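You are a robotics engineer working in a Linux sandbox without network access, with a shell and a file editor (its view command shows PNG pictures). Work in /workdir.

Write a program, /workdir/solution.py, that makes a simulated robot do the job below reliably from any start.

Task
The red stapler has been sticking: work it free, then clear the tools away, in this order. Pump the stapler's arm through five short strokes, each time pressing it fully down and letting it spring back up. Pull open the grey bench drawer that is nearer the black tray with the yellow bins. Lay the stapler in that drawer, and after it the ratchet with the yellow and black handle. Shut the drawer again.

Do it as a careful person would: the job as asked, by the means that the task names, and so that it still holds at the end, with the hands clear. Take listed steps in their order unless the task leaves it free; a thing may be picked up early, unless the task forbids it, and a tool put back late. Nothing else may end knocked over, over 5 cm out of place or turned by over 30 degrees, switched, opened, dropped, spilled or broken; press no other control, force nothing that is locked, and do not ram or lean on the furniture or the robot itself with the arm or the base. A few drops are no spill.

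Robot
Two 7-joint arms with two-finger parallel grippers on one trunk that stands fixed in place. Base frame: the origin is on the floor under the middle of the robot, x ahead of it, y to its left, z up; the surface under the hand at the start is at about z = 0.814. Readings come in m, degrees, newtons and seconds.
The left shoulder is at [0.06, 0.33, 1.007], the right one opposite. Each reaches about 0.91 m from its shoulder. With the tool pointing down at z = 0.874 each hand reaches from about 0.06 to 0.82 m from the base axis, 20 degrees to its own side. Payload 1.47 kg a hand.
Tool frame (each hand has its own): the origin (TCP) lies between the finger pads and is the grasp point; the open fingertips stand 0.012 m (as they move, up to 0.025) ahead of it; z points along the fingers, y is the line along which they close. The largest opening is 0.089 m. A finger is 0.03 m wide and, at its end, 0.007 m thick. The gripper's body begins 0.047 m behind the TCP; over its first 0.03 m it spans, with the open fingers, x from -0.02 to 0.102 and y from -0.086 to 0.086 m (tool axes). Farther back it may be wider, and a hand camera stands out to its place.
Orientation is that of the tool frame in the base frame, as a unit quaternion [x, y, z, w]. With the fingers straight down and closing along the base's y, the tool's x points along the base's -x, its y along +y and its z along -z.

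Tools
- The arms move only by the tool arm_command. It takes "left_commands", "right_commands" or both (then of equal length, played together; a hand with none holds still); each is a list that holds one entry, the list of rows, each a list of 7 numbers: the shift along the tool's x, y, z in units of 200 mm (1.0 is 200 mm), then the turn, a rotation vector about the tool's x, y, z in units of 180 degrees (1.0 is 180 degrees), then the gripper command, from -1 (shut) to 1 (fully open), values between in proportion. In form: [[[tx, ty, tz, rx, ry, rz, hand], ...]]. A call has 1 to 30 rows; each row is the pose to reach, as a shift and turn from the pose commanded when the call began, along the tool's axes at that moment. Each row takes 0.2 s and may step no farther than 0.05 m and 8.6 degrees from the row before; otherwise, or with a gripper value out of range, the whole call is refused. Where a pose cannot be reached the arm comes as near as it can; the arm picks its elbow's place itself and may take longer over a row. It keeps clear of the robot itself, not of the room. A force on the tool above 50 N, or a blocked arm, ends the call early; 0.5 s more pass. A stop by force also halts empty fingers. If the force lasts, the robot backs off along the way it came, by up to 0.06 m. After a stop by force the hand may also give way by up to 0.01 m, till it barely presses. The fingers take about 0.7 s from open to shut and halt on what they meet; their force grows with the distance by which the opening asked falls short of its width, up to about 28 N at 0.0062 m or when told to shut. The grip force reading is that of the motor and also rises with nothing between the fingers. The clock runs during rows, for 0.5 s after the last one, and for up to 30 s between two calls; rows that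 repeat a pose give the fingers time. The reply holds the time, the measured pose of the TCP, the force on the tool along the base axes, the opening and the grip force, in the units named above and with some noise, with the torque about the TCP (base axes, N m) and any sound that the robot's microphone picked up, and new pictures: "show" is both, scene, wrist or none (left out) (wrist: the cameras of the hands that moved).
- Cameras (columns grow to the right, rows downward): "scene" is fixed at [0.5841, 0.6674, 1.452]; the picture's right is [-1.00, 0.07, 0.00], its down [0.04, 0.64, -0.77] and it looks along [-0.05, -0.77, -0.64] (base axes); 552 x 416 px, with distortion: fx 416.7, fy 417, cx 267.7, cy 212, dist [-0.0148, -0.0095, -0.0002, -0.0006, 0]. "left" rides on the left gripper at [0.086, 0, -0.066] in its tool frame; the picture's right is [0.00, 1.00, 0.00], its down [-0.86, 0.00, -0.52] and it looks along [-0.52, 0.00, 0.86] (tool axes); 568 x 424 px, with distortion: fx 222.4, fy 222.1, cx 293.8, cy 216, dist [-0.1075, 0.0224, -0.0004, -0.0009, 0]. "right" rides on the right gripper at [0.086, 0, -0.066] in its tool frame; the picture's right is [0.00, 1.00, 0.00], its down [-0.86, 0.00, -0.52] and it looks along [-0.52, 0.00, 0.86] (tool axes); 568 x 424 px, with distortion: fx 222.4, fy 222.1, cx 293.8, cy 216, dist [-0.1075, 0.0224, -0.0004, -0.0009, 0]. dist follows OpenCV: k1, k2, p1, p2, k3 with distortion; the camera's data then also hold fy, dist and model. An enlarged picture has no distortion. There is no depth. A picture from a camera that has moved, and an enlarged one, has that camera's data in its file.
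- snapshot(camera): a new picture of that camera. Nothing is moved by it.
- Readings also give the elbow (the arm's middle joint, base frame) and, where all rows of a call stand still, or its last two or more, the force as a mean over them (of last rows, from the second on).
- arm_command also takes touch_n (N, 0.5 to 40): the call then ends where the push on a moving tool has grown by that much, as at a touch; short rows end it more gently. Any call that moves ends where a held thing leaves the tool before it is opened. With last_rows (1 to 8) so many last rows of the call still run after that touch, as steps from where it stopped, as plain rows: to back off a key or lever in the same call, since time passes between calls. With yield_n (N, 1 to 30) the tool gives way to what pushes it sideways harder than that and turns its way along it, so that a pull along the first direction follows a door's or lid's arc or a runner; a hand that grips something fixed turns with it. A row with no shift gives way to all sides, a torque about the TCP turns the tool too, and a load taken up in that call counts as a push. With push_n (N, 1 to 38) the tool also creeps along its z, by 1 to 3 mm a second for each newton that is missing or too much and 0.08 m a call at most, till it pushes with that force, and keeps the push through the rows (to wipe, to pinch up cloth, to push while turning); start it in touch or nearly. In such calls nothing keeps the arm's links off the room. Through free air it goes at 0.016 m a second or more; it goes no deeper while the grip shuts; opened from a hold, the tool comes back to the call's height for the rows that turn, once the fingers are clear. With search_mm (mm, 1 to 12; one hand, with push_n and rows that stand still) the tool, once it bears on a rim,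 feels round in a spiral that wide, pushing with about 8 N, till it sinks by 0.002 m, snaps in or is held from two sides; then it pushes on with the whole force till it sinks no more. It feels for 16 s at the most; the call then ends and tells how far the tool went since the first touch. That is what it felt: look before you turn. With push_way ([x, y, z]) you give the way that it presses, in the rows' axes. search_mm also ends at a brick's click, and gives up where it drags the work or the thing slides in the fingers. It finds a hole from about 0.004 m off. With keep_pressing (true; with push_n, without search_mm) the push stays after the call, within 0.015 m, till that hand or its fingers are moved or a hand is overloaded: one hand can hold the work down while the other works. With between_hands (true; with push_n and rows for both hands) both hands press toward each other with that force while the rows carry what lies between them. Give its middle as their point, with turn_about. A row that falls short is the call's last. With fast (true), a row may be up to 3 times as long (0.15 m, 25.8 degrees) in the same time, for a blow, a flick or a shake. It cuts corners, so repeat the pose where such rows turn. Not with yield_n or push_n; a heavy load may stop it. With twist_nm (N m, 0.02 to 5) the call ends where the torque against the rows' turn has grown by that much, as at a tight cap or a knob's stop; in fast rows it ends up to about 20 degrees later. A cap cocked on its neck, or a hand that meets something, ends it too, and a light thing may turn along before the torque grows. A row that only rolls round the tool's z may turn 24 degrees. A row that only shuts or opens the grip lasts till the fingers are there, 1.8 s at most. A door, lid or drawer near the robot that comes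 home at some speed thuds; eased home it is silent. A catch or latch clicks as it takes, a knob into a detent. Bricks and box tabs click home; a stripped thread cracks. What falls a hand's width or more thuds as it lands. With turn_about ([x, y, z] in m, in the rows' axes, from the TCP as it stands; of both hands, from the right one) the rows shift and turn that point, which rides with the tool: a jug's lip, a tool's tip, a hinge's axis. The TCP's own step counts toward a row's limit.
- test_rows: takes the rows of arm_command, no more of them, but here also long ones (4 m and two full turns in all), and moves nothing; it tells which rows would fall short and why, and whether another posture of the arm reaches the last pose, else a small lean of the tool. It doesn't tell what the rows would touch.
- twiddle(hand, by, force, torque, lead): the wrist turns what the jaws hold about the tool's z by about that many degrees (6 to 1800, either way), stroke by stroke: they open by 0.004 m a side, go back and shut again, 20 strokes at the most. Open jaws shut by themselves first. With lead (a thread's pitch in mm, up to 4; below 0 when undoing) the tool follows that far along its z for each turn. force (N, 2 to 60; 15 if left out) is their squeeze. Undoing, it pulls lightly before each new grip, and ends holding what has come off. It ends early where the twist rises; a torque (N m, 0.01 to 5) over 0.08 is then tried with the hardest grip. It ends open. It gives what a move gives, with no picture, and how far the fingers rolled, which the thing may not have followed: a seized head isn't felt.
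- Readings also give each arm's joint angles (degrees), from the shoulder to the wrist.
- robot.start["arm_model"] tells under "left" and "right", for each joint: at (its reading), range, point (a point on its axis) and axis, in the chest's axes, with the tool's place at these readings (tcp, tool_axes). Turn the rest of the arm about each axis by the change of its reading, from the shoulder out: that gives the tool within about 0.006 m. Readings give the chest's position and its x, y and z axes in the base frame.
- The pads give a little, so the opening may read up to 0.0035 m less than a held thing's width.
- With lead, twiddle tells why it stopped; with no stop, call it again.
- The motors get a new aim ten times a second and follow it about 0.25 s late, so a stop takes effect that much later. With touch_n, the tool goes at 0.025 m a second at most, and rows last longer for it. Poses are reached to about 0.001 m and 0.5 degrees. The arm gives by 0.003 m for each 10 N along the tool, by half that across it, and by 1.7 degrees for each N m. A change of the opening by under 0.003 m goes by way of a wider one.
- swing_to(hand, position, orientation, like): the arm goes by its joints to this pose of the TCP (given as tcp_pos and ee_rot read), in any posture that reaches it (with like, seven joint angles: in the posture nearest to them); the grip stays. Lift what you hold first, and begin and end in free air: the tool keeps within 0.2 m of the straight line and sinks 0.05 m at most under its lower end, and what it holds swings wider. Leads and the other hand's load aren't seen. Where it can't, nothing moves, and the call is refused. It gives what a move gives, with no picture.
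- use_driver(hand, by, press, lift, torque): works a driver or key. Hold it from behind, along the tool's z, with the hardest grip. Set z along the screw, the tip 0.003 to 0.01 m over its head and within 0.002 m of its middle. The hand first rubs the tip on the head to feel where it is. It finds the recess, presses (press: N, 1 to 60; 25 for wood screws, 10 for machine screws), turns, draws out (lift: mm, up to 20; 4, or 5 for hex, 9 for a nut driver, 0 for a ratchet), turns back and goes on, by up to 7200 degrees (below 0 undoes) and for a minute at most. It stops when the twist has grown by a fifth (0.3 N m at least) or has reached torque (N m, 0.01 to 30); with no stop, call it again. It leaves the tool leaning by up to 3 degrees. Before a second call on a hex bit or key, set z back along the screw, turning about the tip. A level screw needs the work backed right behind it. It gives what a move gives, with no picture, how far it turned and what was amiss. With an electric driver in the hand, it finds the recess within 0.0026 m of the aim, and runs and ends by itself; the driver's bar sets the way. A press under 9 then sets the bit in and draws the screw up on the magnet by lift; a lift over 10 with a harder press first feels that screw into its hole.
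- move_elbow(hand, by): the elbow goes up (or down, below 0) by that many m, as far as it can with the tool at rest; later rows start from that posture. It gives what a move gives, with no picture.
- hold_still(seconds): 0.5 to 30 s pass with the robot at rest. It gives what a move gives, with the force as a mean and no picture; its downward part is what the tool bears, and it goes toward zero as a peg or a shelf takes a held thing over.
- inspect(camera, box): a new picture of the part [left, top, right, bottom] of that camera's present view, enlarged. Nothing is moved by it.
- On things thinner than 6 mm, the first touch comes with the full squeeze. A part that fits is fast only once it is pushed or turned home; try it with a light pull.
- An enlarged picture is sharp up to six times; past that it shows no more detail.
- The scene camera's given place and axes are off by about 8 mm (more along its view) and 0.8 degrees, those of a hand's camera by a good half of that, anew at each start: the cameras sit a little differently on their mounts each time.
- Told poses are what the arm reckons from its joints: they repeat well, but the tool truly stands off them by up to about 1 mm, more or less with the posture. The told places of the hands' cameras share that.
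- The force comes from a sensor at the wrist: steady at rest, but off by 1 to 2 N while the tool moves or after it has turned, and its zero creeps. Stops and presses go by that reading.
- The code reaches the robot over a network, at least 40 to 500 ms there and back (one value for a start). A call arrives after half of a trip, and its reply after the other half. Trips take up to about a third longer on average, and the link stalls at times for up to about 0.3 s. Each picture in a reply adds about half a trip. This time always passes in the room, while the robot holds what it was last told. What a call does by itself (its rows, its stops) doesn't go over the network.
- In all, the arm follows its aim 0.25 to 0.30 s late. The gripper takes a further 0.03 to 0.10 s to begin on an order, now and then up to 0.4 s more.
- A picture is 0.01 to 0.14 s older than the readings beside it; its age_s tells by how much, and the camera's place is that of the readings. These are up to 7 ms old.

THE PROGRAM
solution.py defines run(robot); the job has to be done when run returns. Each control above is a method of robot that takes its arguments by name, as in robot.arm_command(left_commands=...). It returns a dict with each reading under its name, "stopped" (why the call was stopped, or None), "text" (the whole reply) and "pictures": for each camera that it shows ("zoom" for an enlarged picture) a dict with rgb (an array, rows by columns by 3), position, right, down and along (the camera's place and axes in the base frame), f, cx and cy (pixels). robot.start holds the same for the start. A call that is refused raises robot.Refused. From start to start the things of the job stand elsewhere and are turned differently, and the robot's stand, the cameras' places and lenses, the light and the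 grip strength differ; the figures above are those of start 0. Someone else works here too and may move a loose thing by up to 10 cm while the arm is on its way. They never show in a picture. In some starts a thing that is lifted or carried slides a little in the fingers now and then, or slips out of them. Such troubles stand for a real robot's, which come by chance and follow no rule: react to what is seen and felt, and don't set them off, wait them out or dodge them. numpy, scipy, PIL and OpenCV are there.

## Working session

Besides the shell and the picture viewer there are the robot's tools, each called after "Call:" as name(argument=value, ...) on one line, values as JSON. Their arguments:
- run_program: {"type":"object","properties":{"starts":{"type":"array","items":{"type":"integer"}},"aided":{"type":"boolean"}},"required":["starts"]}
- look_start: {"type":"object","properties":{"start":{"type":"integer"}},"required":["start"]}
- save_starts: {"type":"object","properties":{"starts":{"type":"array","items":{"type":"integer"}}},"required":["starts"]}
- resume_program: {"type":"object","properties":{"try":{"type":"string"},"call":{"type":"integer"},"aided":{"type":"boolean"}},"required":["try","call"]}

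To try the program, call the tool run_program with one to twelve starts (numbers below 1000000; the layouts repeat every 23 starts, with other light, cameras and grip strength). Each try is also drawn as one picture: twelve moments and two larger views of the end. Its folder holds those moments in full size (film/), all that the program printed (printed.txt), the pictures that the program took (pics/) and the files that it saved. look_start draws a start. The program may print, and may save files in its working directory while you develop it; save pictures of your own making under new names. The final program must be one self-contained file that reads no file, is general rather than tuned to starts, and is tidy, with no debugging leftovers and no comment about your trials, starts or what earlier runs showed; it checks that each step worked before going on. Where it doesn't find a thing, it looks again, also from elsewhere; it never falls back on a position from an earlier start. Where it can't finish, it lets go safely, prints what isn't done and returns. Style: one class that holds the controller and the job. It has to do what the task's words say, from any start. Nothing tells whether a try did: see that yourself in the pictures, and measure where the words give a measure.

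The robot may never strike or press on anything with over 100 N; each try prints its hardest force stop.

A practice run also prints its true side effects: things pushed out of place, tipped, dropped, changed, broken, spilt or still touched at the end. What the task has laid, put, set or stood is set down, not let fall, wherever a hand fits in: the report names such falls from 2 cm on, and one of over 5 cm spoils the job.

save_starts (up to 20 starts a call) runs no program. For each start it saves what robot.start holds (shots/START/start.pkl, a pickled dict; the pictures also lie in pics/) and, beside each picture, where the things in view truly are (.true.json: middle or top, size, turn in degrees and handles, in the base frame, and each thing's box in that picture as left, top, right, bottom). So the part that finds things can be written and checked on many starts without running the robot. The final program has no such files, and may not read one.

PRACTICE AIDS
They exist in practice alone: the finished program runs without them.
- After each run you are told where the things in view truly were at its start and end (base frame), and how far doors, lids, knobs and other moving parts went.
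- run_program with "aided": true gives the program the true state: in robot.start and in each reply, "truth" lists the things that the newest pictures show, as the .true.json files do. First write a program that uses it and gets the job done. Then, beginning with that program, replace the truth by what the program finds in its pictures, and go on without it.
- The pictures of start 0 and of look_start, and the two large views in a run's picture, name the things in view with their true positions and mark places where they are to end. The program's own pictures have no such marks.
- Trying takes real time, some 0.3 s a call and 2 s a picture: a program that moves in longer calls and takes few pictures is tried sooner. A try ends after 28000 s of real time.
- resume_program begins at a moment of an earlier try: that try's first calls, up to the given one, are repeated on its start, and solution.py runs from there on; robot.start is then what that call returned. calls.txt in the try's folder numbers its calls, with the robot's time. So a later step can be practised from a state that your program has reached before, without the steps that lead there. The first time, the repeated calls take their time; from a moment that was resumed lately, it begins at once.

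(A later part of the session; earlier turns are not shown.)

```bash
cd /workdir && cat src/a_head.py src/b_robot.py
```

```text
"""Pump the red stapler five times, then shut it and the ratchet away in the bench drawer.

Things on the bench are given in the bench frame: its origin is on the floor under the middle
of the shut drawer's handle, u runs along the front edge away from the yellow bins, n points
out of the bench and z up. The frame itself, like the tools, is found with a hand camera.
"""
import itertools
from collections import Counter, namedtuple

import cv2
import numpy as np
from scipy import ndimage
from scipy.optimize import least_squares
from scipy.spatial.transform import Rotation

X, Y, UP = np.eye(3)

# The robot (m, radians). Seen from the front of the bench, the tools lie to the right of the drawer.
TOOL_HAND, OTHER_HAND = "right", "left"
UPPER_ARM, FOREARM = 0.2977, 0.3512
UPPER_CRANK, FORE_CRANK = np.radians([10.16, 12.75])
WRIST_OFFSET, TOOL_LENGTH, FULL_OPENING = 0.076, 0.247, 0.089
HAND_CAMERA = np.array([0.086, 0.0, -0.066])
HOVER = 0.07
ROBOT_PLATE, COLUMN_RADIUS = np.array([[-0.12, -0.456, 0.68], [0.176, 0.456, 0.745]]), 0.14

# The bench and its fittings (bench frame); boxes are [low corner, high corner].
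TOP_Z, FRONT_N = 0.826, -0.047
TRAVEL_Z, SWING_Z = TOP_Z + 0.10, TOP_Z + 0.21
MAT_FRONT, MAT_BACK, MAT_SIDE = -0.068, -0.761, -0.471
SCALE = np.array([[-0.116, -0.354, TOP_Z], [0.184, -0.084, 0.900]])
LANE = -0.18  # where a tool can pass the scale and leave the bench top over the open drawer
FITTINGS = [
    SCALE,
    [[-0.84, -0.40, TOP_Z], [-0.527, -0.13, 0.941]],   # yellow bins
    [[0.20, -0.38, TOP_Z], [0.42, -0.07, 0.96]],       # blue bin
    [[-1.10, -0.80, TOP_Z], [-0.86, -0.62, 1.19]],     # tablet stand
]
CARCASS = [
    [[-1.10, -0.79, 0.754], [1.20, FRONT_N, TOP_Z]],
    [[-1.10, -0.79, 0.0], [-0.25, FRONT_N, 0.76]],
    [[0.25, -0.79, 0.0], [1.20, -0.035, 0.76]],
]

# The drawer, as it stands when shut.
HANDLE_Z, HANDLE_THICK, HANDLE_OPENING = 0.700, 0.012, 0.032
PANEL_OUT, PANEL_IN, PANEL_HALF, RIM_Z = -0.037, -0.056, 0.245, 0.745
FLOOR_Z, FLOOR_HALF, WIDE_OPEN = 0.649, 0.227, 0.348
MAP_CORNER, MAP_CELL = np.array([-0.24, -0.18]), 0.002

Pose = namedtuple("Pose", "p R")

# A tool's own frame has x along it (to the stapler's nose, to the ratchet's head) and z up from
# what it lies on. Its grips are places along x, the nearest to its centre of mass first.
Kind = namedtuple("Kind", "name size grip_width grip_height grips")
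STAPLER = Kind("stapler", (0.150, 0.038, 0.058), 0.038, 0.022, (-0.006, 0.007, -0.019, 0.02, -0.032))
RATCHET = Kind("ratchet", (0.200, 0.034, 0.032), 0.016, 0.016, (0.037,))

# Cross-sections of the stapler's red cap (x, half width, bottom, top), and the spot on it to press.
CAP = [(-0.0719, 0.0116, 0.0277, 0.0389), (-0.0670, 0.0170, 0.0271, 0.0409), (-0.0302, 0.0175, 0.0270, 0.0525),
       (0.0049, 0.0190, 0.0345, 0.0569), (0.0398, 0.0176, 0.0389, 0.0585), (0.0614, 0.0160, 0.0431, 0.0572),
       (0.0679, 0.0082, 0.0439, 0.0546)]
HINGE, FULL_DIP = np.array([-0.06, 0.0, 0.024]), np.radians(9)
PRESS_SPOT, STROKE, STROKES = np.array([0.041, 0.0, 0.057]), 0.015, 5
STOP_FORCE = 9  # N, well over what the arm's spring pushes back with
SIDE_GRIPS = (0.049, 0.044, 0.039, 0.034)  # openings for a stapler on its side, from its middle to its hinge

# Where a tool lies: its middle over the surface under it (bench frame), its heading, its roll about x,
# and how far the stapler's arm is down.
Place = namedtuple("Place", "p yaw roll dip", defaults=(0.0, 0.0))

# A pose of the hand in a tool's own frame, with the opening that the fingers come with.
Grip = namedtuple("Grip", "p R opening")


def dot(a, b):
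    return np.einsum("...i,...i", a, b)


def unit(v):
    return v / np.maximum(np.sqrt(dot(v, v)), 1e-9)[..., None]


def turn(axis, angle):
    """Rotation matrices about an axis, for one angle or for many (radians)."""
    vectors = np.asarray(angle, float)[..., None] * axis
    return Rotation.from_rotvec(vectors.reshape(-1, 3)).as_matrix().reshape(vectors.shape + (3,))


def wrap(angle):
    return (angle + np.pi) % (2 * np.pi) - np.pi


def combos(*values):
    """Every combination of the given values, as one array for each argument."""
    return np.array(list(itertools.product(*values)), float).T


def box_distance(points, box):
    """Signed distance from points to an upright box."""
    beyond = np.array([np.abs(values - (low + high) / 2) - (high - low) / 2
                       for values, low, high in zip(np.moveaxis(points, -1, 0), *box)])
    return np.linalg.norm(np.maximum(beyond, 0), axis=0) + np.minimum(beyond.max(axis=0), 0)


def size_as_it_lies(kind, roll):
    length, width, height = kind.size
    return np.array([length, height, width] if roll else kind.size)


def box_points(kind, roll):
    """Points along the long edges of the box round a tool, in its own frame."""
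    return combos(np.linspace(-0.5, 0.5, 7), (-0.5, 0.5), (0, 1)).T * size_as_it_lies(kind, roll)


def placed(points, place):
    """Points of a tool's own frame in the bench frame, for one place or for many."""
    return place.p[..., None, :] + points @ turn(UP, -np.asarray(place.yaw))


def apart(a, b):
    """How far a tool has moved between two places; infinite if it has rolled or the first is unknown."""
    if a is None or a.roll != b.roll:
        return np.inf
    return np.linalg.norm(a.p - b.p) + 0.04 * abs(wrap(a.yaw - b.yaw))


class Job:
    """The robot's controller and the job that it does."""

    class Trouble(Exception):
        """A step did not work out."""

    def __init__(self, robot):
        self.robot = robot
        self.state = dict(robot.start)
        chest = np.array(robot.start["chest position"])
        self.arms = robot.start["arm_model"]
        self.shoulder = {hand: chest + arm["point"][0] for hand, arm in self.arms.items()}
        self.opening = {hand: FULL_OPENING for hand in self.arms}
        self.mount = {hand: np.zeros(6) for hand in self.arms}
        self.bench = None
        self.drawer = 0.0
        self.pull = None
        self.handle_bias = {}
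        self.floor_map = None
        self.places = {}
        self.trust = {}
        self.lost_heading = {}
        self.hidden_at = None
        self.lifts = Counter()
        self.misses = 0
        self.strokes = 0

    # ------------------------------------------------------------------ frames and reach

    def to_bench(self, points):
        return (np.asarray(points, float) - self.bench.p) @ self.bench.R

    def to_base(self, points):
        return np.asarray(points, float) @ self.bench.R.T + self.bench.p

    def posture(self, hand, poses):
        """Elbow-up postures for tool poses: joint angles, spare reach, elbow and wrist places."""
        shoulder = self.shoulder[hand]
        p, R = poses.p.reshape(-1, 1, 3), poses.R.reshape(-1, 1, 3, 3)
        z = R[..., 2]
        roll = np.radians(np.arange(-164, 165, 8.0))[None]
        offset = np.cos(roll)[..., None] * R[..., 0] - np.sin(roll)[..., None] * R[..., 1]
        wrist = p - TOOL_LENGTH * z - WRIST_OFFSET * offset - shoulder
        span = np.sqrt(dot(wrist, wrist))
        out = unit(wrist * [1, 1, 0])

        def corner(beside, opposite):
            return np.arccos(np.clip((beside**2 + span**2 - opposite**2) / (2 * beside * span), -1, 1))

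        def leaning(angle):
            return np.sin(angle)[..., None] * out + np.cos(angle)[..., None] * UP

        slope = np.arccos(wrist[..., 2] / span)
        upper = slope - corner(UPPER_ARM, FOREARM)
        fore = slope + corner(FOREARM, UPPER_ARM) + FORE_CRANK
        fore_axis, hinge, side = leaning(fore), np.cross(offset, z), np.cross(UP, out)
        twist = np.arctan2(dot(np.cross(side, hinge), fore_axis), dot(side, hinge))
        misfit = np.abs(np.arctan2(dot(fore_axis, hinge), dot(fore_axis, offset)))
        best = np.arange(len(span)), np.argmin(misfit + 0.05 * np.abs(twist), axis=1)
        joints = np.degrees(np.stack(np.broadcast_arrays(
            np.arctan2(out[..., 1], out[..., 0]), upper - UPPER_CRANK, 0.0, fore - upper + UPPER_CRANK,
            twist, np.arccos(np.clip(dot(fore_axis, z), -1, 1)), roll), axis=-1)[best])
        sound = ((misfit[best] < 0.17) & (joints[:, 3] < 160) & (np.abs(joints[:, 4]) < 150)
                 & (joints[:, 5] > 10) & (np.linalg.norm(wrist[best][:, :2], axis=1) > 0.12))
        joints[:, ::2] *= np.sign(self.arms[hand]["axis"][0][2])
        spare = np.where(sound, UPPER_ARM + FOREARM - span[best], -1.0)
        return joints, spare, shoulder + UPPER_ARM * leaning(upper)[best], shoulder + wrist[best]

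    @staticmethod
    def tip_ahead(opening):
        """How far the fingertips stand ahead of the TCP at an opening."""
        return 0.025 - 0.013 * (opening / FULL_OPENING) ** 3

    def hand_balls(self, opening):
        """Balls (x, y, z, radius) in the tool frame that cover the hand; the fingers' twelve come first."""
        tip, half = self.tip_ahead(opening), opening / 2
        fourfold = [(0.013, half + 0.0035, tip - 0.0035, 0.0035), (0.010, half + 0.007, tip - 0.017, 0.007),
                    (0.006, half + 0.008, tip - 0.045, 0.011), (0.014, 0.042, -0.057, 0.011),
                    (0.006, 0.026 + 0.92 * half, tip - 0.056 - 0.1 * half, 0.011),
                    (0.006, 0.044 + 0.83 * half, tip - 0.066 - 0.2 * half, 0.009)]
        twofold = [(0, 0.016, -0.073, 0.030), (0, 0.022, -0.115, 0.036)]
        single = [(-0.040, 0, -0.100, 0.028), (0.092, 0, -0.082, 0.023), (0.060, 0, -0.105, 0.012),
                  (0, 0, -0.165, 0.054), (0, 0, -0.220, 0.044), (0, 0, -0.265, 0.046)]
        return np.array([(a * x, b * y, z, r) for x, y, z, r in fourfold for a in (-1, 1) for b in (-1, 1)]
                        + [(x, b * y, z, r) for x, y, z, r in twofold for b in (-1, 1)] + single)

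    @staticmethod
    def drawer_walls(out):
        return [[[-PANEL_HALF, out + PANEL_IN, 0.62], [PANEL_HALF, out + PANEL_OUT, RIM_Z]],
                [[-FLOOR_HALF - 0.01, -0.5, 0.62], [-FLOOR_HALF, out + PANEL_IN, RIM_Z - 0.005]],
                [[FLOOR_HALF, -0.5, 0.62], [FLOOR_HALF + 0.01, out + PANEL_IN, RIM_Z - 0.005]]]

    def clearance(self, points, drawer):
        """Distances from bench points to the robot's plate, the drawer and all that is fixed but the bench top."""
        gaps = box_distance(self.to_base(points), ROBOT_PLATE)
        for box in FITTINGS + CARCASS[1:] + self.drawer_walls(drawer):
            gaps = np.minimum(gaps, box_distance(points, box))
        return gaps

    def distance_to(self, kind, points):
        place = self.places[kind]
        size = size_as_it_lies(kind, place.roll)
        return box_distance((points - place.p) @ turn(UP, place.yaw), [size * [-0.5, -0.5, 0], size * [0.5, 0.5, 0.95]])

    def assess(self, hand, poses, opening, drawer=None, touching=None, holding=None):
        """For tool poses: joint angles, spare reach, and the room between the arm and what is around it."""
        joints, spare, elbow, wrist = self.posture(hand, poses)
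        balls = self.hand_balls(opening)
        centres = poses.p.reshape(-1, 1, 3) + balls[:, :3] @ poses.R.reshape(-1, 3, 3).transpose(0, 2, 1)
        forearm = wrist[:, None] + np.linspace(0, 1, 4)[:, None] * (elbow - wrist)[:, None]
        centres = self.to_bench(np.concatenate([centres, forearm], axis=1))
        finger = np.arange(centres.shape[1]) < 12
        gaps = np.minimum(self.clearance(centres, self.drawer if drawer is None else drawer),
                          box_distance(centres, CARCASS[0]) + 0.03 * (finger & (centres[..., 2] > TOP_Z)))
        for other in self.arms.keys() - {hand}:
            beside = centres - self.to_bench(self.shoulder[other])
            gaps = np.minimum(gaps, np.hypot(beside[..., 0], beside[..., 1]) - COLUMN_RADIUS)
        for kind in self.places.keys() - {holding}:
            gaps = np.minimum(gaps, self.distance_to(kind, centres) + 0.06 * finger * (kind is touching))
        return joints, spare, (gaps - np.r_[balls[:, 3], 0.075, 0.075, 0.075, 0.06]).min(1)

    def hand_at(self, place, grip, lift=0.0):
        """The hand's pose for a grip on a tool at one place, or at many."""
        p = placed(np.asarray(grip.p)[..., None, :], place)[..., 0, :]
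        return Pose(self.to_base(p + lift * UP), self.bench.R @ turn(UP, place.yaw) @ grip.R)

    # ------------------------------------------------------------------ moving

    def call(self, control, **arguments):
        reply = getattr(self.robot, control)(**arguments)
        self.state.update(reply)
        return reply

    def pose(self, hand):
        return Pose(np.array(self.state[hand + "_tcp_pos"], float),
                    Rotation.from_quat(self.state[hand + "_ee_rot"]).as_matrix())

    def width(self, hand):
        return self.state[hand + "_grip_width"]

    def force(self, hand):
        return np.array(self.state[hand + "_force"], float)

    def follow(self, hand, poses, **options):
        """Send tool poses as rows, one each, till they are done or a call is stopped."""
        grip = float(np.clip(2 * self.opening[hand] / FULL_OPENING - 1, -1, 1))
        poses = list(poses)
        while True:
            here = self.pose(hand)
            poses = self.line(here, poses[0], 0.045)[:-1][:20] + poses
            rows = [[*((pose.p - here.p) @ here.R / 0.2).tolist(),
                     *(Rotation.from_matrix(here.R.T @ pose.R).as_rotvec() / np.pi).tolist(), grip]
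                    for pose in poses[:30]]
            rows = list(itertools.takewhile(lambda row: np.linalg.norm(row[3:6]) < 0.9, rows))
            reply = self.call("arm_command", **{hand + "_commands": [rows]}, **options)
            poses = poses[len(rows):]
            if reply["stopped"] or not poses:
                return reply

    @staticmethod
    def line(start, end, step):
        """Evenly spaced poses after start, up to end."""
        swivel = Rotation.from_matrix(end.R @ start.R.T).as_rotvec()
        count = int(max(np.linalg.norm(end.p - start.p) / step, np.linalg.norm(swivel) / np.radians(8))) + 1
        return [Pose(start.p + part * (end.p - start.p), turn(swivel, part) @ start.R)
                for part in np.arange(1, count + 1) / count]

    def move(self, hand, goal, step=0.03, **options):
        return self.follow(hand, self.line(self.pose(hand), goal, step), **options)

    def shift(self, hand, by, step=0.03, **options):
        here = self.pose(hand)
        return self.move(hand, Pose(here.p + by, here.R), step, **options)

    def set_fingers(self, hand, opening):
        self.opening[hand] = opening
        return self.follow(hand, [self.pose(hand)] * 2)

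    def is_at(self, hand, goal, within=0.006):
        here = self.pose(hand)
        return (np.linalg.norm(here.p - goal.p) < within
                and Rotation.from_matrix(here.R @ goal.R.T).magnitude() < np.radians(3))

    def passable(self, hand, poses):
        """Whether the arm can run through these poses in one posture, clear of what is around it."""
        joints, spare, room = self.assess(hand, Pose(*map(np.array, zip(*poses))), self.opening[hand])
        joints = np.vstack([self.state[hand + "_joint angles"], joints])
        return (spare.min() > -0.002 and room.min() > min(0.012, room[0], room[-1]) - 0.002
                and np.abs(np.diff(joints, axis=0)).max() < 60)

    def aloft(self, hand, pose, height):
        """The pose raised to a height, and drawn in toward the shoulder as far as reach asks."""
        inward = unit((self.shoulder[hand] - pose.p) * [1, 1, 0])
        places = pose.p + max(height - pose.p[2], 0) * UP + np.arange(0, 0.2, 0.01)[:, None] * inward
        return Pose(places[np.argmax(self.posture(hand, Pose(places, pose.R))[1] > 0.002)], pose.R)

    def swing_over(self, hand, goal):
        """Take the empty hand to a pose by a high swing, which also sets the elbow upright."""
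        here = self.pose(hand)
        if here.p[2] < SWING_Z:
            self.move(hand, self.aloft(hand, here, TRAVEL_Z))
            self.move(hand, self.aloft(hand, here, SWING_Z))
        above = self.aloft(hand, goal, SWING_Z)
        self.call("swing_to", hand=hand, position=above.p.tolist(), like=self.posture(hand, above)[0][0].tolist(),
                  orientation=Rotation.from_matrix(above.R).as_quat().tolist())
        if goal.p[2] < SWING_Z:
            self.move(hand, self.aloft(hand, goal, TRAVEL_Z))
            self.move(hand, goal)

    def travel(self, hand, goal):
        """Take the empty hand to a pose: straight over the tools where it can, else by a high swing."""
        here = self.pose(hand)
        low = TRAVEL_Z if np.linalg.norm((goal.p - here.p)[:2]) > 0.04 else 0.0
        corners = [here, self.aloft(hand, here, low), self.aloft(hand, goal, low), goal]
        poses = [pose for a, b in zip(corners, corners[1:]) for pose in self.line(a, b, 0.035)]
        if self.bench is not None and self.passable(hand, poses):
            self.follow(hand, poses)
        if not self.is_at(hand, goal, 0.012):
            self.swing_over(hand, goal)
        if not self.is_at(hand, goal) and not self.state["stopped"]:
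            self.move(hand, goal)
        if not self.is_at(hand, goal, 0.012):
            raise self.Trouble(f"the {hand} hand did not get where it was sent")

    def park(self, hand):
        side = np.sign(self.shoulder[hand][1])
        self.travel(hand, Pose(self.shoulder[hand] + [0.27, 0.19 * side, 0.10],
                               turn(UP, 0.6 * side) @ turn(X, np.pi)))

    # ------------------------------------------------------------------ pictures

    @staticmethod
    def camera_pose(target, distance, heading, slant, roll):
        """Tool poses that put a point in the part of the hand camera's view that the fingers leave free."""
        sight = turn(UP, heading) @ turn(Y, -slant) @ turn(UP, roll) @ turn(X, np.pi)
        R = sight @ turn(Y, np.radians(17))
        return Pose(target - np.asarray(distance)[..., None] * sight[..., 2] - R @ HAND_CAMERA, R)

    def look_at(self, hand, target, distance, slant=0.0, roll=0.0, veer=0.0):
        """Take a picture of a bench point from as near to the asked view (degrees) as the arm allows."""
        target = self.to_base(target)
        away = target - self.shoulder[hand]
        slants, rolls, veers, ranges = combos(range(-20, 61, 5), range(-90, 91, 15), (0, veer / 2, veer),
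                                              distance * np.array([0.85, 1, 1.2, 1.5]))
        poses = self.camera_pose(target, ranges, np.arctan2(away[1], away[0]) + np.radians(veers),
                                 np.radians(slants), np.radians(rolls))
        _, spare, room = self.assess(hand, poses, FULL_OPENING)
        cost = (np.abs(slants - slant) + 0.4 * np.abs(rolls - roll) + 0.4 * np.abs(veers - veer)
                + 60 * np.abs(ranges / distance - 1))
        cost[(spare < 0.01) | (room < 0.03) | (poses.p[:, 2] < TRAVEL_Z)] = np.inf
        if np.isinf(cost.min()):
            raise self.Trouble("no place to look from")
        self.travel(hand, Pose(poses.p[cost.argmin()], poses.R[cost.argmin()]))
        if self.opening[hand] < FULL_OPENING:
            self.set_fingers(hand, FULL_OPENING)
        return self.picture(hand)

    def picture(self, hand):
        """A hand camera's picture, with the ray of each pixel and a mask of what the hand leaves in view."""
        view = dict(self.call("snapshot", camera=hand)["pictures"][hand], hand=hand)
        rows, columns = np.indices(view["rgb"].shape[:2])
        pixels = np.stack([columns, rows], axis=-1).astype(np.float32)
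        lens = np.array([[view["f"], 0, view["cx"]], [0, view.get("fy", view["f"]), view["cy"]], [0, 0, 1]])
        flat = cv2.undistortPoints(pixels.reshape(-1, 1, 2), lens, np.array(view.get("dist", np.zeros(5)), float))
        view["rays"] = np.dstack([flat.reshape(pixels.shape), np.ones(rows.shape)])

        tool, half, tip = self.pose(hand), self.width(hand) / 2, self.tip_ahead(self.width(hand))
        finger = [(x, half + y, tip + z) for x in (-0.017, 0.017)
                  for y, z in ((-0.002, 0.002), (0.011, 0.002), (0.022, -0.047), (-0.002, -0.047))]
        palm = [(0.016, y, z) for y, z in ((half, tip - 0.045), (half + 0.022, tip - 0.045), (0.078, -0.046),
                                           (0.078, -0.07), (0, -0.07), (0, -0.04))]
        hidden = np.zeros(rows.shape, np.uint8)
        for part, side in itertools.product((finger, palm), (1, -1)):
            corners = self.project(view, tool.p + (np.array(part) * [1, side, 1]) @ tool.R.T)
            cv2.fillConvexPoly(hidden, cv2.convexHull(corners.astype(np.int32)), 1)
        view["free"] = hidden == 0
        return view

    def camera(self, view):
        """Where the camera stood for a picture, corrected by what is known of its mount."""
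        axes = np.column_stack([view["right"], view["down"], view["along"]])
        error = self.mount[view["hand"]]
        return Pose(view["position"] + axes @ error[:3], axes @ turn(error[3:], 1.0))

    def project(self, view, points):
        """The pixels (column, row) at which base-frame points show."""
        camera = self.camera(view)
        local = (points - camera.p) @ camera.R
        x, y = np.moveaxis(np.clip(local[..., :2] / np.maximum(local[..., 2:], 1e-3), -4, 4), -1, 0)
        k1, k2, p1, p2, k3 = view.get("dist", np.zeros(5))
        r2 = np.minimum(x * x + y * y, 4.0)
        radial = 1 + r2 * (k1 + r2 * (k2 + r2 * k3))
        x, y = x * radial + 2 * p1 * x * y + p2 * (r2 + 2 * x * x), y * radial + p1 * (r2 + 2 * y * y) + 2 * p2 * x * y
        return np.stack([view["f"] * x + view["cx"], view.get("fy", view["f"]) * y + view["cy"]], axis=-1)

    def on_level(self, view, rays, height):
        """Where camera rays meet a level plane, in the bench frame."""
        camera = self.camera(view)
        rays = rays @ camera.R.T
        return self.to_bench(camera.p + rays * (height - camera.p[2]) / np.minimum(rays[..., 2:], -1e-3))

    @staticmethod
    def sample(image, pixels):
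        """An image's values at a 2-D array of pixels; zero outside of it."""
        return cv2.remap(np.asarray(image, np.float32), pixels.astype(np.float32), None, cv2.INTER_LINEAR)

    @staticmethod
    def brightness(view):
        return np.log(view["rgb"].mean(axis=2) + 8.0)

    @staticmethod
    def yellow(view):
        """How yellow each pixel is, from 0 to 1."""
        r, g, b = np.moveaxis(cv2.GaussianBlur(view["rgb"].astype(np.float32), (0, 0), 0.7), -1, 0)
        return np.clip(4 * (g - b - 0.8 * np.abs(r - g)) / (g + 40) - 0.2, 0, 1)

    @staticmethod
    def red(view):
        """Which pixels are red; faint reflections beside a stronger red are left out."""
        r, g, b = np.moveaxis(cv2.GaussianBlur(view["rgb"].astype(np.float32), (0, 0), 0.7), -1, 0)
        strength = (r - g) * ((r - g > 0.22 * r + 8) & (np.abs(g - b) < 0.33 * (r - g) + 2))
        return strength > 0.4 * ndimage.maximum_filter(strength, 15)
```

```bash
cd /workdir && cat src/h_slip.py src/i_stow.py src/j_job.py src/z_run.py; cat mk.sh mkres.sh; cat seq.py sheet.py
```

```text
    # ------------------------------------------------------------------ a tool that stands on end in the drawer

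    def spot_upright(self, kind):
        """The highest point over the drawer at which pictures from all round show a tool's colour, or None."""
        columns = combos(np.arange(-0.28, 0.28, 0.005), np.arange(FRONT_N, self.drawer, 0.005), [0]).T
        points = columns + np.arange(RIM_Z - 0.03, TOP_Z + 0.03, 0.005)[:, None, None] * UP
        votes = np.zeros(points.shape[:2])
        for u, n in itertools.product((-0.17, 0.0), (0.02, 0.13)):
            view = self.look_at(TOOL_HAND, [u, n, RIM_Z], 0.32)
            colour = self.red(view) if kind is STAPLER else self.yellow(view) > 0.5
            votes += self.sample(colour, self.project(view, self.to_base(points)))
        found = points[votes >= max(3, np.sort(votes, axis=None)[-40])]
        return found[found[:, 2] >= np.percentile(found[:, 2], 70)].mean(axis=0) if len(found) >= 40 else None

    def tip_over(self, kind):
        """Nudge a tool that leans on a wall of the drawer toward the middle, so that it comes to lie."""
        top = self.spot_upright(kind)
        if top is None:
            return
        heading, flip, lean = combos(np.arange(12) * np.pi / 6, (-np.pi / 2, np.pi / 2), np.radians([0, -20, 20]))
        ways = turn(UP, heading)[..., 0]
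        R = self.bench.R @ turn(UP, heading + flip) @ turn(Y, lean) @ turn(X, np.pi)
        top[2] = max(top[2] - 0.025, RIM_Z + 0.012) + self.tip_ahead(0)
        cost = np.linalg.norm((top + 0.1 * ways)[:, :2] - [0, 0.04], axis=1) + 0.02 * np.abs(lean)
        for along in np.linspace(-0.06, 0.09, 6):
            _, spare, room = self.assess(TOOL_HAND, Pose(self.to_base(top + along * ways), R), 0.0)
            cost[(spare < 0.002) | (room < 0.002)] = np.inf
        if np.isfinite(cost.min()):
            way, R = ways[cost.argmin()], R[cost.argmin()]
            self.set_fingers(TOOL_HAND, 0.0)
            self.travel(TOOL_HAND, Pose(self.to_base(top - 0.06 * way + 0.1 * UP), R))
            self.shift(TOOL_HAND, -0.1 * UP, 0.005, touch_n=5)
            self.shift(TOOL_HAND, self.bench.R @ way * 0.15, 0.005, touch_n=8)
            self.shift(TOOL_HAND, 0.1 * UP)
    # ------------------------------------------------------------------ laying the tools in the drawer

    def map_floor(self, views):
        """For each cell of the drawer's floor, how far it is from what lies there (below 0 inside a thing)."""
        cells = MAP_CORNER + MAP_CELL * np.stack(np.meshgrid(np.arange(240), np.arange(250)), axis=-1)
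        cells = np.dstack([cells, np.full(cells.shape[:2], FLOOR_Z)])
        known, taken = np.zeros((2,) + cells.shape[:2], bool)
        for view in views:
            pixels, eye = self.project(view, self.to_base(cells)), self.to_bench(self.camera(view).p)
            seen = self.sample(view["free"], pixels) > 0.99
            for height in (FLOOR_Z, RIM_Z, CARCASS[0][0][2], TOP_Z):
                u, n, _ = np.moveaxis(cells + (eye - cells) * (height - FLOOR_Z) / (eye[2] - FLOOR_Z), -1, 0)
                seen &= n > FRONT_N if height > RIM_Z else (np.abs(u) < FLOOR_HALF) & (n < self.drawer + PANEL_IN)
            seen = ndimage.binary_erosion(seen, iterations=5)
            nearest = ndimage.distance_transform_edt(~seen, return_distances=False, return_indices=True)
            colour = self.sample(cv2.GaussianBlur(view["rgb"], (0, 0), 0.8), pixels)[tuple(nearest)]
            ground = cv2.medianBlur(colour.astype(np.uint8), 41)
            unlike = np.log(colour + 15) - np.log(ground + 15.0)
            sharp = np.minimum(np.abs(unlike), np.abs(unlike - cv2.GaussianBlur(unlike, (0, 0), 2.5))).max(axis=2)
            taken |= seen & ((sharp > 0.07) | (np.abs(unlike).max(axis=2) > 0.45))
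            known |= seen
        patches, _ = ndimage.label(ndimage.binary_closing(taken, iterations=3))
        taken = (patches > 0) & (np.bincount(patches.ravel())[patches] > 20)
        taken[0, 0] = True
        gaps = MAP_CELL * (ndimage.distance_transform_edt(~taken) - ndimage.distance_transform_edt(taken))
        return np.where(ndimage.binary_dilation(known, iterations=5), gaps, np.minimum(gaps, 0.009))

    @staticmethod
    def entry(kind, spots):
        """Where tools come down past the bench's edge, to go lengthwise from there to spots on the floor."""
        way = turn(UP, spots.yaw)[..., 0]
        under = FRONT_N + 0.025 - placed(box_points(kind, spots.roll), spots)[..., 1].min(axis=-1)
        return spots._replace(p=spots.p + way * (np.maximum(under, 0) / (way[..., 1] + 1e-9))[..., None])

    def free_spots(self, kind):
        """Places for a tool on the drawer's floor, with a cost for what already lies at or near each."""
        roll = self.places[kind].roll
        u, n, z, yaw = combos(np.arange(-0.18, 0.19, 0.02), np.arange(-0.09, self.drawer - 0.08, 0.007), [FLOOR_Z],
                              np.radians(np.arange(0, 360, 15)))
        spots = Place(np.column_stack([u, n, z]), yaw, roll)
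        entries, size = self.entry(kind, spots), size_as_it_lies(kind, roll)
        u, n, _ = np.moveaxis(np.hstack([placed(box_points(kind, roll), at) for at in (spots, entries)]), -1, 0)
        leeway = np.minimum(FLOOR_HALF - np.abs(u), self.drawer + PANEL_IN - n).min(axis=1)
        fits = (leeway > 0.014) & (n.min(axis=1) > -0.165)
        tight = 10 * np.linalg.norm(entries.p - spots.p, axis=1) + 30 * np.maximum(0.035 - leeway, 0)
        spots = Place(spots.p[fits], yaw[fits], roll)
        body = combos(np.linspace(-0.5, 0.5, 15), np.linspace(-0.5, 0.5, 4), [0.5]).T * size
        fingers = combos(np.linspace(-1, 1, 5), (-1, 1), [0]).T * [0.02, kind.grip_width / 2 + 0.012, 0]
        points = placed(np.vstack([body, fingers + kind.grips[0] * X]), spots)
        cells = np.round((points[..., :2] - MAP_CORNER) / MAP_CELL).astype(int)
        gaps = self.floor_map[cells[..., 1], cells[..., 0]]
        for other in self.places.keys() - {kind}:
            gaps = np.minimum(gaps, 3 * (self.distance_to(other, points) - 0.012))
        return spots, 20 * (np.maximum(1 - gaps / 0.012, 0) ** 2).mean(axis=1) + tight[fits]

    def options(self, kind):
        """The ways to lay a tool in the drawer, the best first: (cost, grip, spot)."""
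        spots, crowding = self.free_spots(kind)
        entries, grips = self.entry(kind, spots), self.grips(kind)
        opening = (kind.size[2] if spots.roll else kind.grip_width) + 0.012
        best, chosen = np.full(len(crowding), np.inf), np.zeros(len(crowding), int)
        for number, (price, grip, wrist) in enumerate(grips):
            cost = crowding + price
            left = np.flatnonzero(cost < np.minimum(best, best.min(initial=30) + 2))
            for at, lift in ((spots, 0.0), (entries, 0.09), (spots, 0.035), (entries, 0.15), (entries, 0.22)):
                poses = self.hand_at(Place(at.p[left], at.yaw[left]), grip, lift)
                joints, spare, room = self.assess(TOOL_HAND, poses, opening, holding=kind)
                cost[left] += (30 * np.maximum(0.015 - np.minimum(spare, room), 0)
                               + 0.1 * ((joints[:, 6] - wrist) / 120) ** 2)
                left = left[(spare > 0.002) & (room > 0.004) & (cost[left] < best[left])]
            best[left], chosen[left] = cost[left], number
        return [(best[i], grips[chosen[i]][1], Place(spots.p[i], spots.yaw[i], spots.roll))
                for i in np.argsort(best)[:600] if np.isfinite(best[i])]

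    def leaving_room(self, options, kind, later):
        """A tool's options, ranked with the best that each one leaves for the tool that comes later."""
        others = self.options(later) if later in self.places else []
        if not others:
            return options

        def spine(tool, spot):
            return placed(np.linspace(-0.42, 0.42, 7)[:, None] * tool.size[0] * X, spot)

        costs, spines = np.array([other[0] for other in others]), np.array([spine(later, other[2]) for other in others])

        def total(option):
            gaps = np.linalg.norm(spines[:, :, None] - spine(kind, option[2]), axis=-1).min(axis=(1, 2))
            return option[0] + (costs + 400 * np.maximum(0.07 - gaps, 0)).min()

        return sorted(options, key=total)

    def plan_carry(self, kind, grip, spot):
        """Stations (u, n, z, yaw) on a tool's way to a spot: low, round the scale, always over bench or drawer."""
        place, entry = self.places[kind], self.entry(kind, spot)
        gates = [[LANE, place.p[1]], [LANE, FRONT_N - 0.02], [LANE, min(entry.p[1], 0.02)]]
        gates = gates[int(place.p[0] < LANE):] if place.p[2] > FLOOR_Z else []
        headings = sorted(place.yaw + np.radians(np.arange(-180, 181, 15)),
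                          key=lambda heading: abs(heading - place.yaw) + 1.1 * abs(wrap(spot.yaw - heading)))
        # A stapler on its side is held only lightly, and may hang down from the fingers.
        lifts = (0.125, 0.15, 0.10, 0.07) if place.roll else (0.045, 0.07, 0.105, 0.15)
        for lift, heading in itertools.product(lifts, headings):
            height, yaw = place.p[2] + lift, heading + wrap(spot.yaw - heading)
            stations = np.array([[*place.p[:2], place.p[2] + 0.015, place.yaw], [*place.p[:2], height, place.yaw],
                                 *([*gate, height, heading] for gate in gates), [*entry.p[:2], height, yaw],
                                 [*entry.p[:2], FLOOR_Z + 0.07, yaw], [*entry.p[:2], FLOOR_Z + 0.035, yaw],
                                 [*spot.p[:2], FLOOR_Z + 0.035, yaw]])
            way, body = self.through(stations, 0.02), box_points(kind, place.roll)
            if self.clearance(placed(body, self.through(stations[1:-3], 0.02)), self.drawer).min() < 0.015:
                continue
            gaps = [self.distance_to(other, placed(body, way)).min(axis=1) for other in self.places.keys() - {kind}]
            if any(gap.min() < min(0.015, gap[0], gap[-1]) for gap in gaps):
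                continue
            joints, spare, room = self.assess(TOOL_HAND, self.hand_at(way, grip), kind.grip_width, holding=kind)
            if spare.min() > 0 and room.min() > 0.002 and np.abs(np.diff(joints, axis=0)).max() < 40:
                return stations
        return None

    @staticmethod
    def through(stations, step):
        """Places at short steps along a row of stations (u, n, z, yaw)."""
        legs = [np.linspace(a, b, int(max(np.linalg.norm(b[:3] - a[:3]) / step, abs(b[3] - a[3]) / 0.12)) + 2)[1:]
                for a, b in zip(stations, stations[1:])]
        steps = np.vstack([stations[:1], *legs])
        return Place(steps[:, :3], steps[:, 3])

    def plan_stowing(self, kind, later):
        """A grip on a tool, a spot for it in the drawer and the stations on its way there, or None."""
        options = self.options(kind)
        for _, grip, spot in self.leaving_room(options, kind, later)[:150]:
            stations = self.plan_carry(kind, grip, spot)
            if stations is not None:
                return grip, spot, stations
        return None

    def carry(self, grip, stations, step, **options):
        """Take the hand along stations; tells whether it got to the last one."""
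        poses = [Pose(*pose) for pose in zip(*self.hand_at(self.through(stations, step), grip))]
        return not self.follow(TOOL_HAND, poses, **options)["stopped"] and self.is_at(TOOL_HAND, poses[-1], 0.012)

    def set_down(self, height):
        """Lower the hand till what it holds bears, and let go; tells whether that was felt at about that height."""
        felt = False
        for force in (4, 9):
            above = self.pose(TOOL_HAND).p[2] - height
            if self.holds() and (above > 0.004 or not felt):
                felt = bool(self.shift(TOOL_HAND, -(above + 0.012) * UP, 0.003, touch_n=force)["stopped"])
        felt = felt and self.holds() and self.pose(TOOL_HAND).p[2] < height + 0.04
        self.set_fingers(TOOL_HAND, min(self.width(TOOL_HAND) + 0.012, FULL_OPENING))
        return felt

    def lay_in(self, kind, grip, spot, stations):
        """Take a tool to its spot in the drawer, set it down there, and bring the hand out again."""
        self.take_hold(kind, grip, to_carry=True)
        self.lifts[kind] += 1
        del self.places[kind]
        self.lost_heading.pop(kind, None)
        if not (self.carry(grip, stations[:-3], 0.02) and self.carry(grip, stations[-4:-2], 0.012)):
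            along = self.pose(TOOL_HAND).R @ grip.R[0] @ self.bench.R
            self.lost_heading[kind] = np.arctan2(along[1], along[0])
            raise self.Trouble(f"the {kind.name} did not get to the drawer")
        self.carry(grip, stations[-3:], 0.005, touch_n=5)
        laid = self.set_down(self.hand_at(spot, grip).p[2])
        self.shift(TOOL_HAND, 0.03 * UP, 0.012)
        self.carry(grip, stations[[-3, -4]], 0.02)
        self.places[kind] = spot
        if not laid:
            raise self.Trouble(f"the {kind.name} was not felt to bear on the drawer's floor")

    def stow(self, kind, later=None):
        """Lay a tool in the drawer and see it lie there. One that has slipped into the drawer is laid anew."""
        if self.floor_map is None:
            middle = self.drawer / 2 - 0.06
            self.floor_map = self.map_floor([self.look_at(TOOL_HAND, [u, middle, FLOOR_Z], 0.38, 10, roll)
                                             for u, roll in ((-0.08, -60), (0.06, 0))])
        self.find(kind)
        if self.misses % 3 == 2 or not any(cost < 3.5 for cost, *_ in self.grips(kind)):
            self.fetch(kind)
        plan = self.plan_stowing(kind, later)
        if self.places[kind].p[2] == FLOOR_Z and (plan is None or self.misses > 1):
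            print(f"The {kind.name} slipped into the drawer, and stays as it fell.")
            return
        if plan is None:
            raise self.Trouble(f"the hand can't take the {kind.name} from where it lies to the drawer")
        self.lay_in(kind, *plan)
        place = self.look_closely(kind)
        if place is not None and place.p[2] != FLOOR_Z:
            raise self.Trouble(f"the {kind.name} is not in the drawer")

    # ------------------------------------------------------------------ the job

    def let_go(self):
        """Set down whatever the tool hand still holds."""
        if self.holds():
            self.set_down(FLOOR_Z + 0.03)
            self.shift(TOOL_HAND, 0.04 * UP, 0.012)

    def stand_clear(self):
        for hand in (OTHER_HAND, TOOL_HAND):
            self.park(hand)

    def attempt(self, step, tries):
        """Try a step till it works; gives None, or the last thing that went wrong."""
        for _ in range(tries):
            try:
                self.let_go()
                return step()
            except (self.Trouble, self.robot.Refused) as error:
                trouble = error
        return trouble

    def run(self):
        steps = [("find the bench", self.survey, 2),
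                 ("pump the stapler", self.pump, 6),
                 ("open the drawer", self.open_drawer, 3),
                 ("lay the stapler in the drawer", lambda: self.stow(STAPLER, later=RATCHET), 12),
                 ("lay the ratchet in the drawer", lambda: self.stow(RATCHET), 12),
                 ("shut the drawer", self.shut_drawer, 3)]
        for number, (_, step, tries) in enumerate(steps):
            trouble = self.attempt(step, tries)
            if trouble:
                print(f"Stopped, since {trouble}. Not done: {'; '.join(name for name, *_ in steps[number:])}.")
                break
        trouble = self.attempt(self.stand_clear, 2)
        if trouble:
            print(f"The hands could not be taken clear: {trouble}.")


def run(robot):
    Job(robot).run()
#!/bin/bash
cd /workdir
if [ "$1" = dev ]; then cat src/[a-y]_*.py devlog.py > solution.py; else cat src/[a-z]_*.py > solution.py; fi
python3 -m py_compile solution.py && wc -l solution.py
#!/bin/bash
# mkres.sh RUN VIEW LOST
cd /workdir; ./mk.sh dev >/dev/null; echo "RUN,VIEW,LOST='$1',$2,$3" >> solution.py; cat resume.py >> solution.py
import sys,glob
from PIL import Image, ImageDraw
fs=[]
for a in sys.argv[1:]:
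    r,k=a.split(':'); d=glob.glob(f'runs/*_start{r}')
    d=[x for x in sorted(d) if not glob.glob(x+'/log.txt')][-1]
    fs+=sorted(glob.glob(d+'/pics/*right*.png'))[int(k):]
W,H=284,212
n=len(fs); C=6
im=Image.new('RGB',(W*C,H*((n+C-1)//C)))
for i,f in enumerate(fs):
    a=Image.open(f).convert('RGB').resize((W,H)); ImageDraw.Draw(a).text((4,4),f.split('/')[1][9:]+' '+f.split('/')[-1][:3],fill='lime')
    im.paste(a,(W*(i%C),H*(i//C)))
im.save('pics/a.png')
import sys,glob,json,re,numpy as np
from PIL import Image, ImageDraw
ds=sorted(glob.glob(f'runs/{sys.argv[1]}_*'))
W,H=426,318
im=Image.new('RGB',(W*4,H*((len(ds)+3)//4)))
for i,d in enumerate(ds):
    fs=sorted(glob.glob(d+'/pics/*right.png'))[1:]
    J=[json.load(open(f[:-3]+'json')) for f in fs]
    P=np.array([j['position'] for j in J])
    runs=[];n=1
    for a,b in zip(P,P[1:]):
        if np.linalg.norm(a-b)<0.012: n+=1
        else: runs.append(n); n=1
    runs.append(n)
    k=max(k for k,j in enumerate(J) if j['position'][2]>0.885 and j['along'][2]<-0.8)
    print(d[5:],'pics',len(fs),'same-pose runs',[r for r in runs if r>2],'printed:',open(d+'/printed.txt').read().strip())
    a=Image.open(fs[k]).convert('RGB').resize((W,H)); ImageDraw.Draw(a).text((4,4),d[9:]+' '+fs[k].split('/')[-1],fill='lime')
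    im.paste(a,(W*(i%4),H*(i//4)))
im.save('pics/a.png')
```

View /workdir/runs/029_start308/film.png

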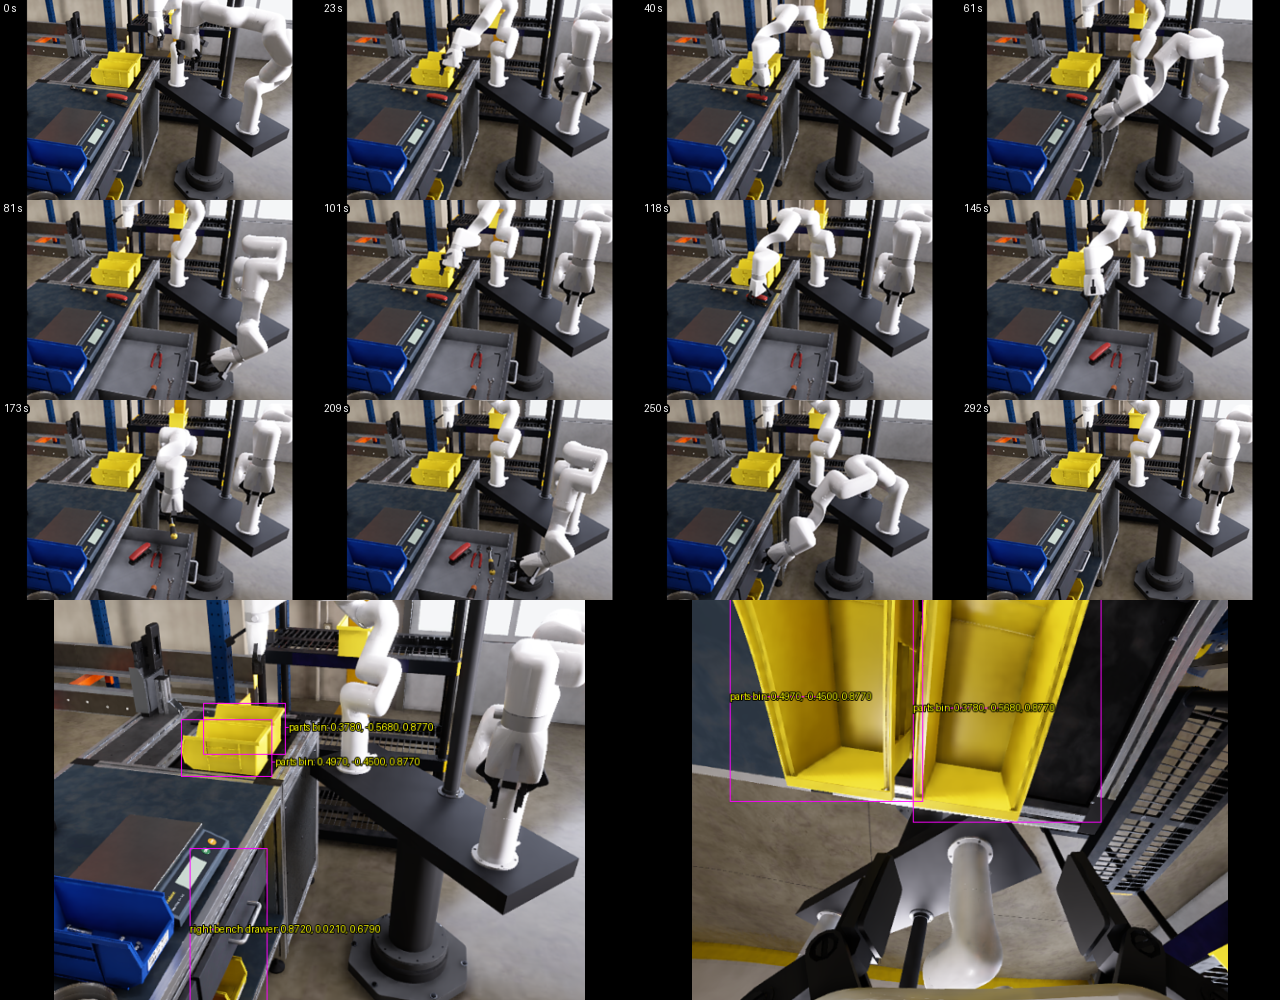

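```bash
cd /workdir && cat resume.py; cat devlog.py; cat rep.sh lg.sh; ls runs/029_start308/pics | head -80
```

```text
def run(robot):
    j=Dev(robot if 'arm_model' in robot.start else type('R',(),{'start':{**pickle.load(open('/workdir/shots/0/start.pkl','rb')),**robot.start}}))
    j.robot=robot; j.truth={t['name']:t for t in robot.start.get('truth') or []}
    d=pickle.load(open(f'/workdir/runs/{RUN}/v_{VIEW:02d}.pkl','rb')); j.truth={**d['truth'],**j.truth}
    j.bench=Pose(*d['bench']); j.mount=d['mount']; j.drawer=d['drawer']; j.floor_map=np.load(f'/workdir/runs/{RUN}/floor.npy')
    _,h,g,_=min((j.plan_pull(hand) for hand in j.arms), key=lambda plan: plan[0]); j.pull=h,g
    j.opening['right']=j.width('right')*(j.width('right')>0.002); j.strokes=5; j.lifts[LOST]=1
    other=RATCHET if LOST is STAPLER else STAPLER; j.places[other]=Place(*j.tp(other.name)[:2])
    j.survey=j.pump=j.open_drawer=lambda:None
    if LOST is RATCHET:
        st=j.stow; j.stow=lambda k,later=None: st(k) if k is RATCHET else None
    out=sys.stdout; sys.stdout=open('log.txt','w',buffering=1)
    try: j.run()
    finally: sys.stdout=out

import pickle, time, sys, traceback
np.set_printoptions(precision=4,suppress=True,linewidth=220)
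class Dev(Job):
    n=0; k=0; tag=''
    class Trouble(Job.Trouble):
        def __init__(s,m): super().__init__(m); print('!! TROUBLE',m)
    def tp(self,name):
        T=self.truth
        if name not in T or self.bench is None: return None
        t=T[name]; c=self.to_bench(np.r_[t['centre'][:2],t['foot_top_z'][0]])
        a=turn(UP,np.radians(t['yaw']+180*(name=='stapler')))[:,0]@self.bench.R
        return c,np.arctan2(a[1],a[0]),t.get('tilt')
    def call(self, control, **a):
        self.k+=1
        try: r=super().call(control, **a)
        except self.robot.Refused as e: print('!! REFUSED',control,e); raise
        for t in r.get('truth') or []: self.truth[t['name']]=t
        if control!='snapshot':
            h=a.get('hand') or ('left' if 'left_commands' in a else 'right')
            who=[f.name for f in traceback.extract_stack()[:-1] if f.name not in('follow','move','run','attempt','<lambda>','<module>','main')][-2:]
            p=self.pose(h).p; p=self.to_bench(p) if self.bench is not None else p
            heard=[l for l in r['text'].splitlines() if 'heard' in l]
            print(f"{self.k} t{r['t']} {h[0]} {'/'.join(who)} n{len(a.get(h+'_commands',[[]])[0])} {p} F{r[h+'_force']} M{r[h+'_wrist_torque']} w{r[h+'_grip_width']} q{np.round(r[h+'_joint angles']).astype(int).tolist()}",*heard,('STOP '+r['stopped'].replace('the force on the tool changed by as much as was asked; the commanded pose now lies on the row\'s line, as far along as the tool got','touch')[:330]) if r['stopped'] else '')
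            if 'stroke' in who and self.pose(h).p[2]<self.z0: print('   stroke',f"{1000*(self.z0-self.pose(h).p[2]):.0f}/{(self.force(h)-self.f0)[2]:.0f}N/{self.truth.get('stapler arm',{}).get('now')}")
            if h=='right' and self.truth and getattr(self,'inhand',None) and any(w in('carry','set_down','take_hold','fetch') for w in who):
                t=self.truth[self.inhand]; P=self.pose(h); print('      in hand',((np.array(t['centre'])-P.p)@P.R*1000).round(),'tilt',t['tilt'],'z',t['foot_top_z'],'arm',self.truth['stapler arm']['now'],'gf',r['right_gripper_force'])
        return r
    def take_hold(self,kind,*a,**k):
        self.inhand=kind.name; return super().take_hold(kind,*a,**k)
    def picture(self,hand):
        v=super().picture(hand)
        self.tag=[f.name for f in traceback.extract_stack()[:-1]][-3:]
        pickle.dump({'pic':{k:x for k,x in v.items() if k not in('rays','free')},'truth':dict(self.truth),'pose':tuple(self.pose(hand)),'width':self.width(hand),'tag':self.tag,'bench':self.bench and tuple(self.bench),'mount':dict(self.mount),'drawer':self.drawer,'call':self.k},open(f'v_{self.n:02d}.pkl','wb')); v['no']=self.n; self.n+=1
        return v
    def recognise(self,view,kind):
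        p=super().recognise(view,kind); t=self.tp(kind.name)
        print('   see',view['no'],self.tag[-1],kind.name,p and f"{p.p} {np.degrees(p.yaw):.0f} roll {p.roll:.1f} dip {p.dip:.2f} trust {self.trust[kind]:.2f}", t and (f"err {1000*(p.p-t[0]).round(4)} {np.degrees(wrap(p.yaw-t[1])):.1f}" if p else f"true {t}"))
        return p
    def spot_bench(self,v):
        r=super().spot_bench(v); print('   spot_bench %.2f'%r[0]); return r
    def fit_bench(self,v):
        r=super().fit_bench(v); print('   fit_bench',r,self.bench.p,np.degrees(np.arctan2(self.bench.R[1,1],self.bench.R[0,1])).round(2),self.mount['right']); return r
    def spot_handle(self,v,reach):
        r=super().spot_handle(v,reach); print('   handle',v['no'],r,self.handle_bias,'was',self.drawer,'true',self.truth.get('right bench drawer',{}).get('now')); return r
    def stroke(self,*a):
        self.z0=self.pose('right').p[2]-a[0]; self.f0=self.force('right'); return super().stroke(*a)
    def plan_stowing(self,*a):
        t=time.process_time(); r=super().plan_stowing(*a); np.save('floor.npy',self.floor_map)
        print('   plan',*(r and ('x%.3f'%r[0].p[0],r[0].R[:,2].round(2),r[1].p[:2],np.degrees(r[1].yaw).round(),'h',r[2][1,2].round(3)) or [None]),'%.1fs'%(time.process_time()-t)); return r
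    def plan_fetch(self,*a):
        r=super().plan_fetch(*a); print('   plan FETCH',r and (r[0].p,r[0].R[:,2].round(2),r[1])); return r
    def shut_drawer(self):
        if self.truth: print('END',self.strokes,*[f"{k} {self.tp(k)[0].round(3)} tilt {self.tp(k)[2]}" for k in('stapler','ratchet')])
        super().shut_drawer()
def run(robot):
    j=Dev(robot); j.truth={t['name']:t for t in robot.start.get('truth') or []}
    out=sys.stdout; sys.stdout=open('log.txt','w',buffering=1)
    try: j.run()
    finally: sys.stdout=out
#!/bin/bash
# brief report of runs: ./rep.sh 008
python3 - $1 <<'P'
import sys,re,glob,os
for d in sorted(glob.glob(f'runs/{sys.argv[1]}_*')):
    o=[];st=[]
    L=open(d+'/printed.txt').read().splitlines()
    if L: o.append('PRINTED '+' '.join(L)[:300])
    for l in open(d+'/log.txt') if os.path.exists(d+'/log.txt') else []:
        l=re.sub(r' [MqF]\[[^]]*\]','',l); l=re.sub(r'(\.\d{3})\d+',r'\1',l.strip()); l=re.sub(' +',' ',l)
        if re.match('stroke [0-9-]',l): st.append(l[7:])
        elif l.startswith('!!') or l.startswith('END') or 'FETCH' in l: o.append(l.replace('TROUBLE the ','')[:130])
        elif l.startswith('plan'): o.append(' '.join(l.split()[-3:-1]))
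        elif 'left the tool' in l: o.append('SLIP '+' '.join(l.split()[:9]))
        elif l.startswith('see'):
            w=l.split()
            if 'err' in w:
                e=[abs(float(x)) for x in re.findall(r'-?\d+\.\d*',l.split('err')[1])]
                if max(e)>6 or 'roll 0.0 dip 0.00' not in l: o.append(f'ERR v{w[1]} {w[2]} {w[3][:2]} '+l.split('err')[1]+(' lie' if 'roll 0.0 dip 0.00' not in l else ''))
            elif w[4]=='None' and int(w[1])>3: o.append(f'miss v{w[1]} {w[2]} {w[3][:2]}')
    print(d[5:],*st,'; '.join(o)[:1100])
P
#!/bin/bash
sed 's/ M\[[^]]*\]//; s/ q\[[^]]*\]//; s/  */ /g' runs/$1/log.txt | grep -v "travel\|swing_over\|look_at/" | cut -c1-190
000_left.json
000_left.png
000_right.json
000_right.png
000_scene.json
000_scene.png
004_right.json
004_right.png
006_right.json
006_right.png
009_right.json
009_right.png
011_right.json
011_right.png
014_right.json
014_right.png
017_right.json
017_right.png
022_right.json
022_right.png
027_right.json
027_right.png
032_right.json
032_right.png
036_right.json
036_right.png
041_right.json
041_right.png
050_left.json
050_left.png
060_left.json
060_left.png
066_right.json
066_right.png
068_right.json
068_right.png
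076_right.json
076_right.png
080_right.json
080_right.png
084_right.json
084_right.png
097_right.json
097_right.png
099_right.json
099_right.png
103_right.json
103_right.png
107_right.json
107_right.png
120_right.json
120_right.png
128_left.json
128_left.png
139_left.json
139_left.png
149_left.json
149_left.png
159_left.json
159_left.png
169_left.json
169_left.png
179_left.json
179_left.png
```

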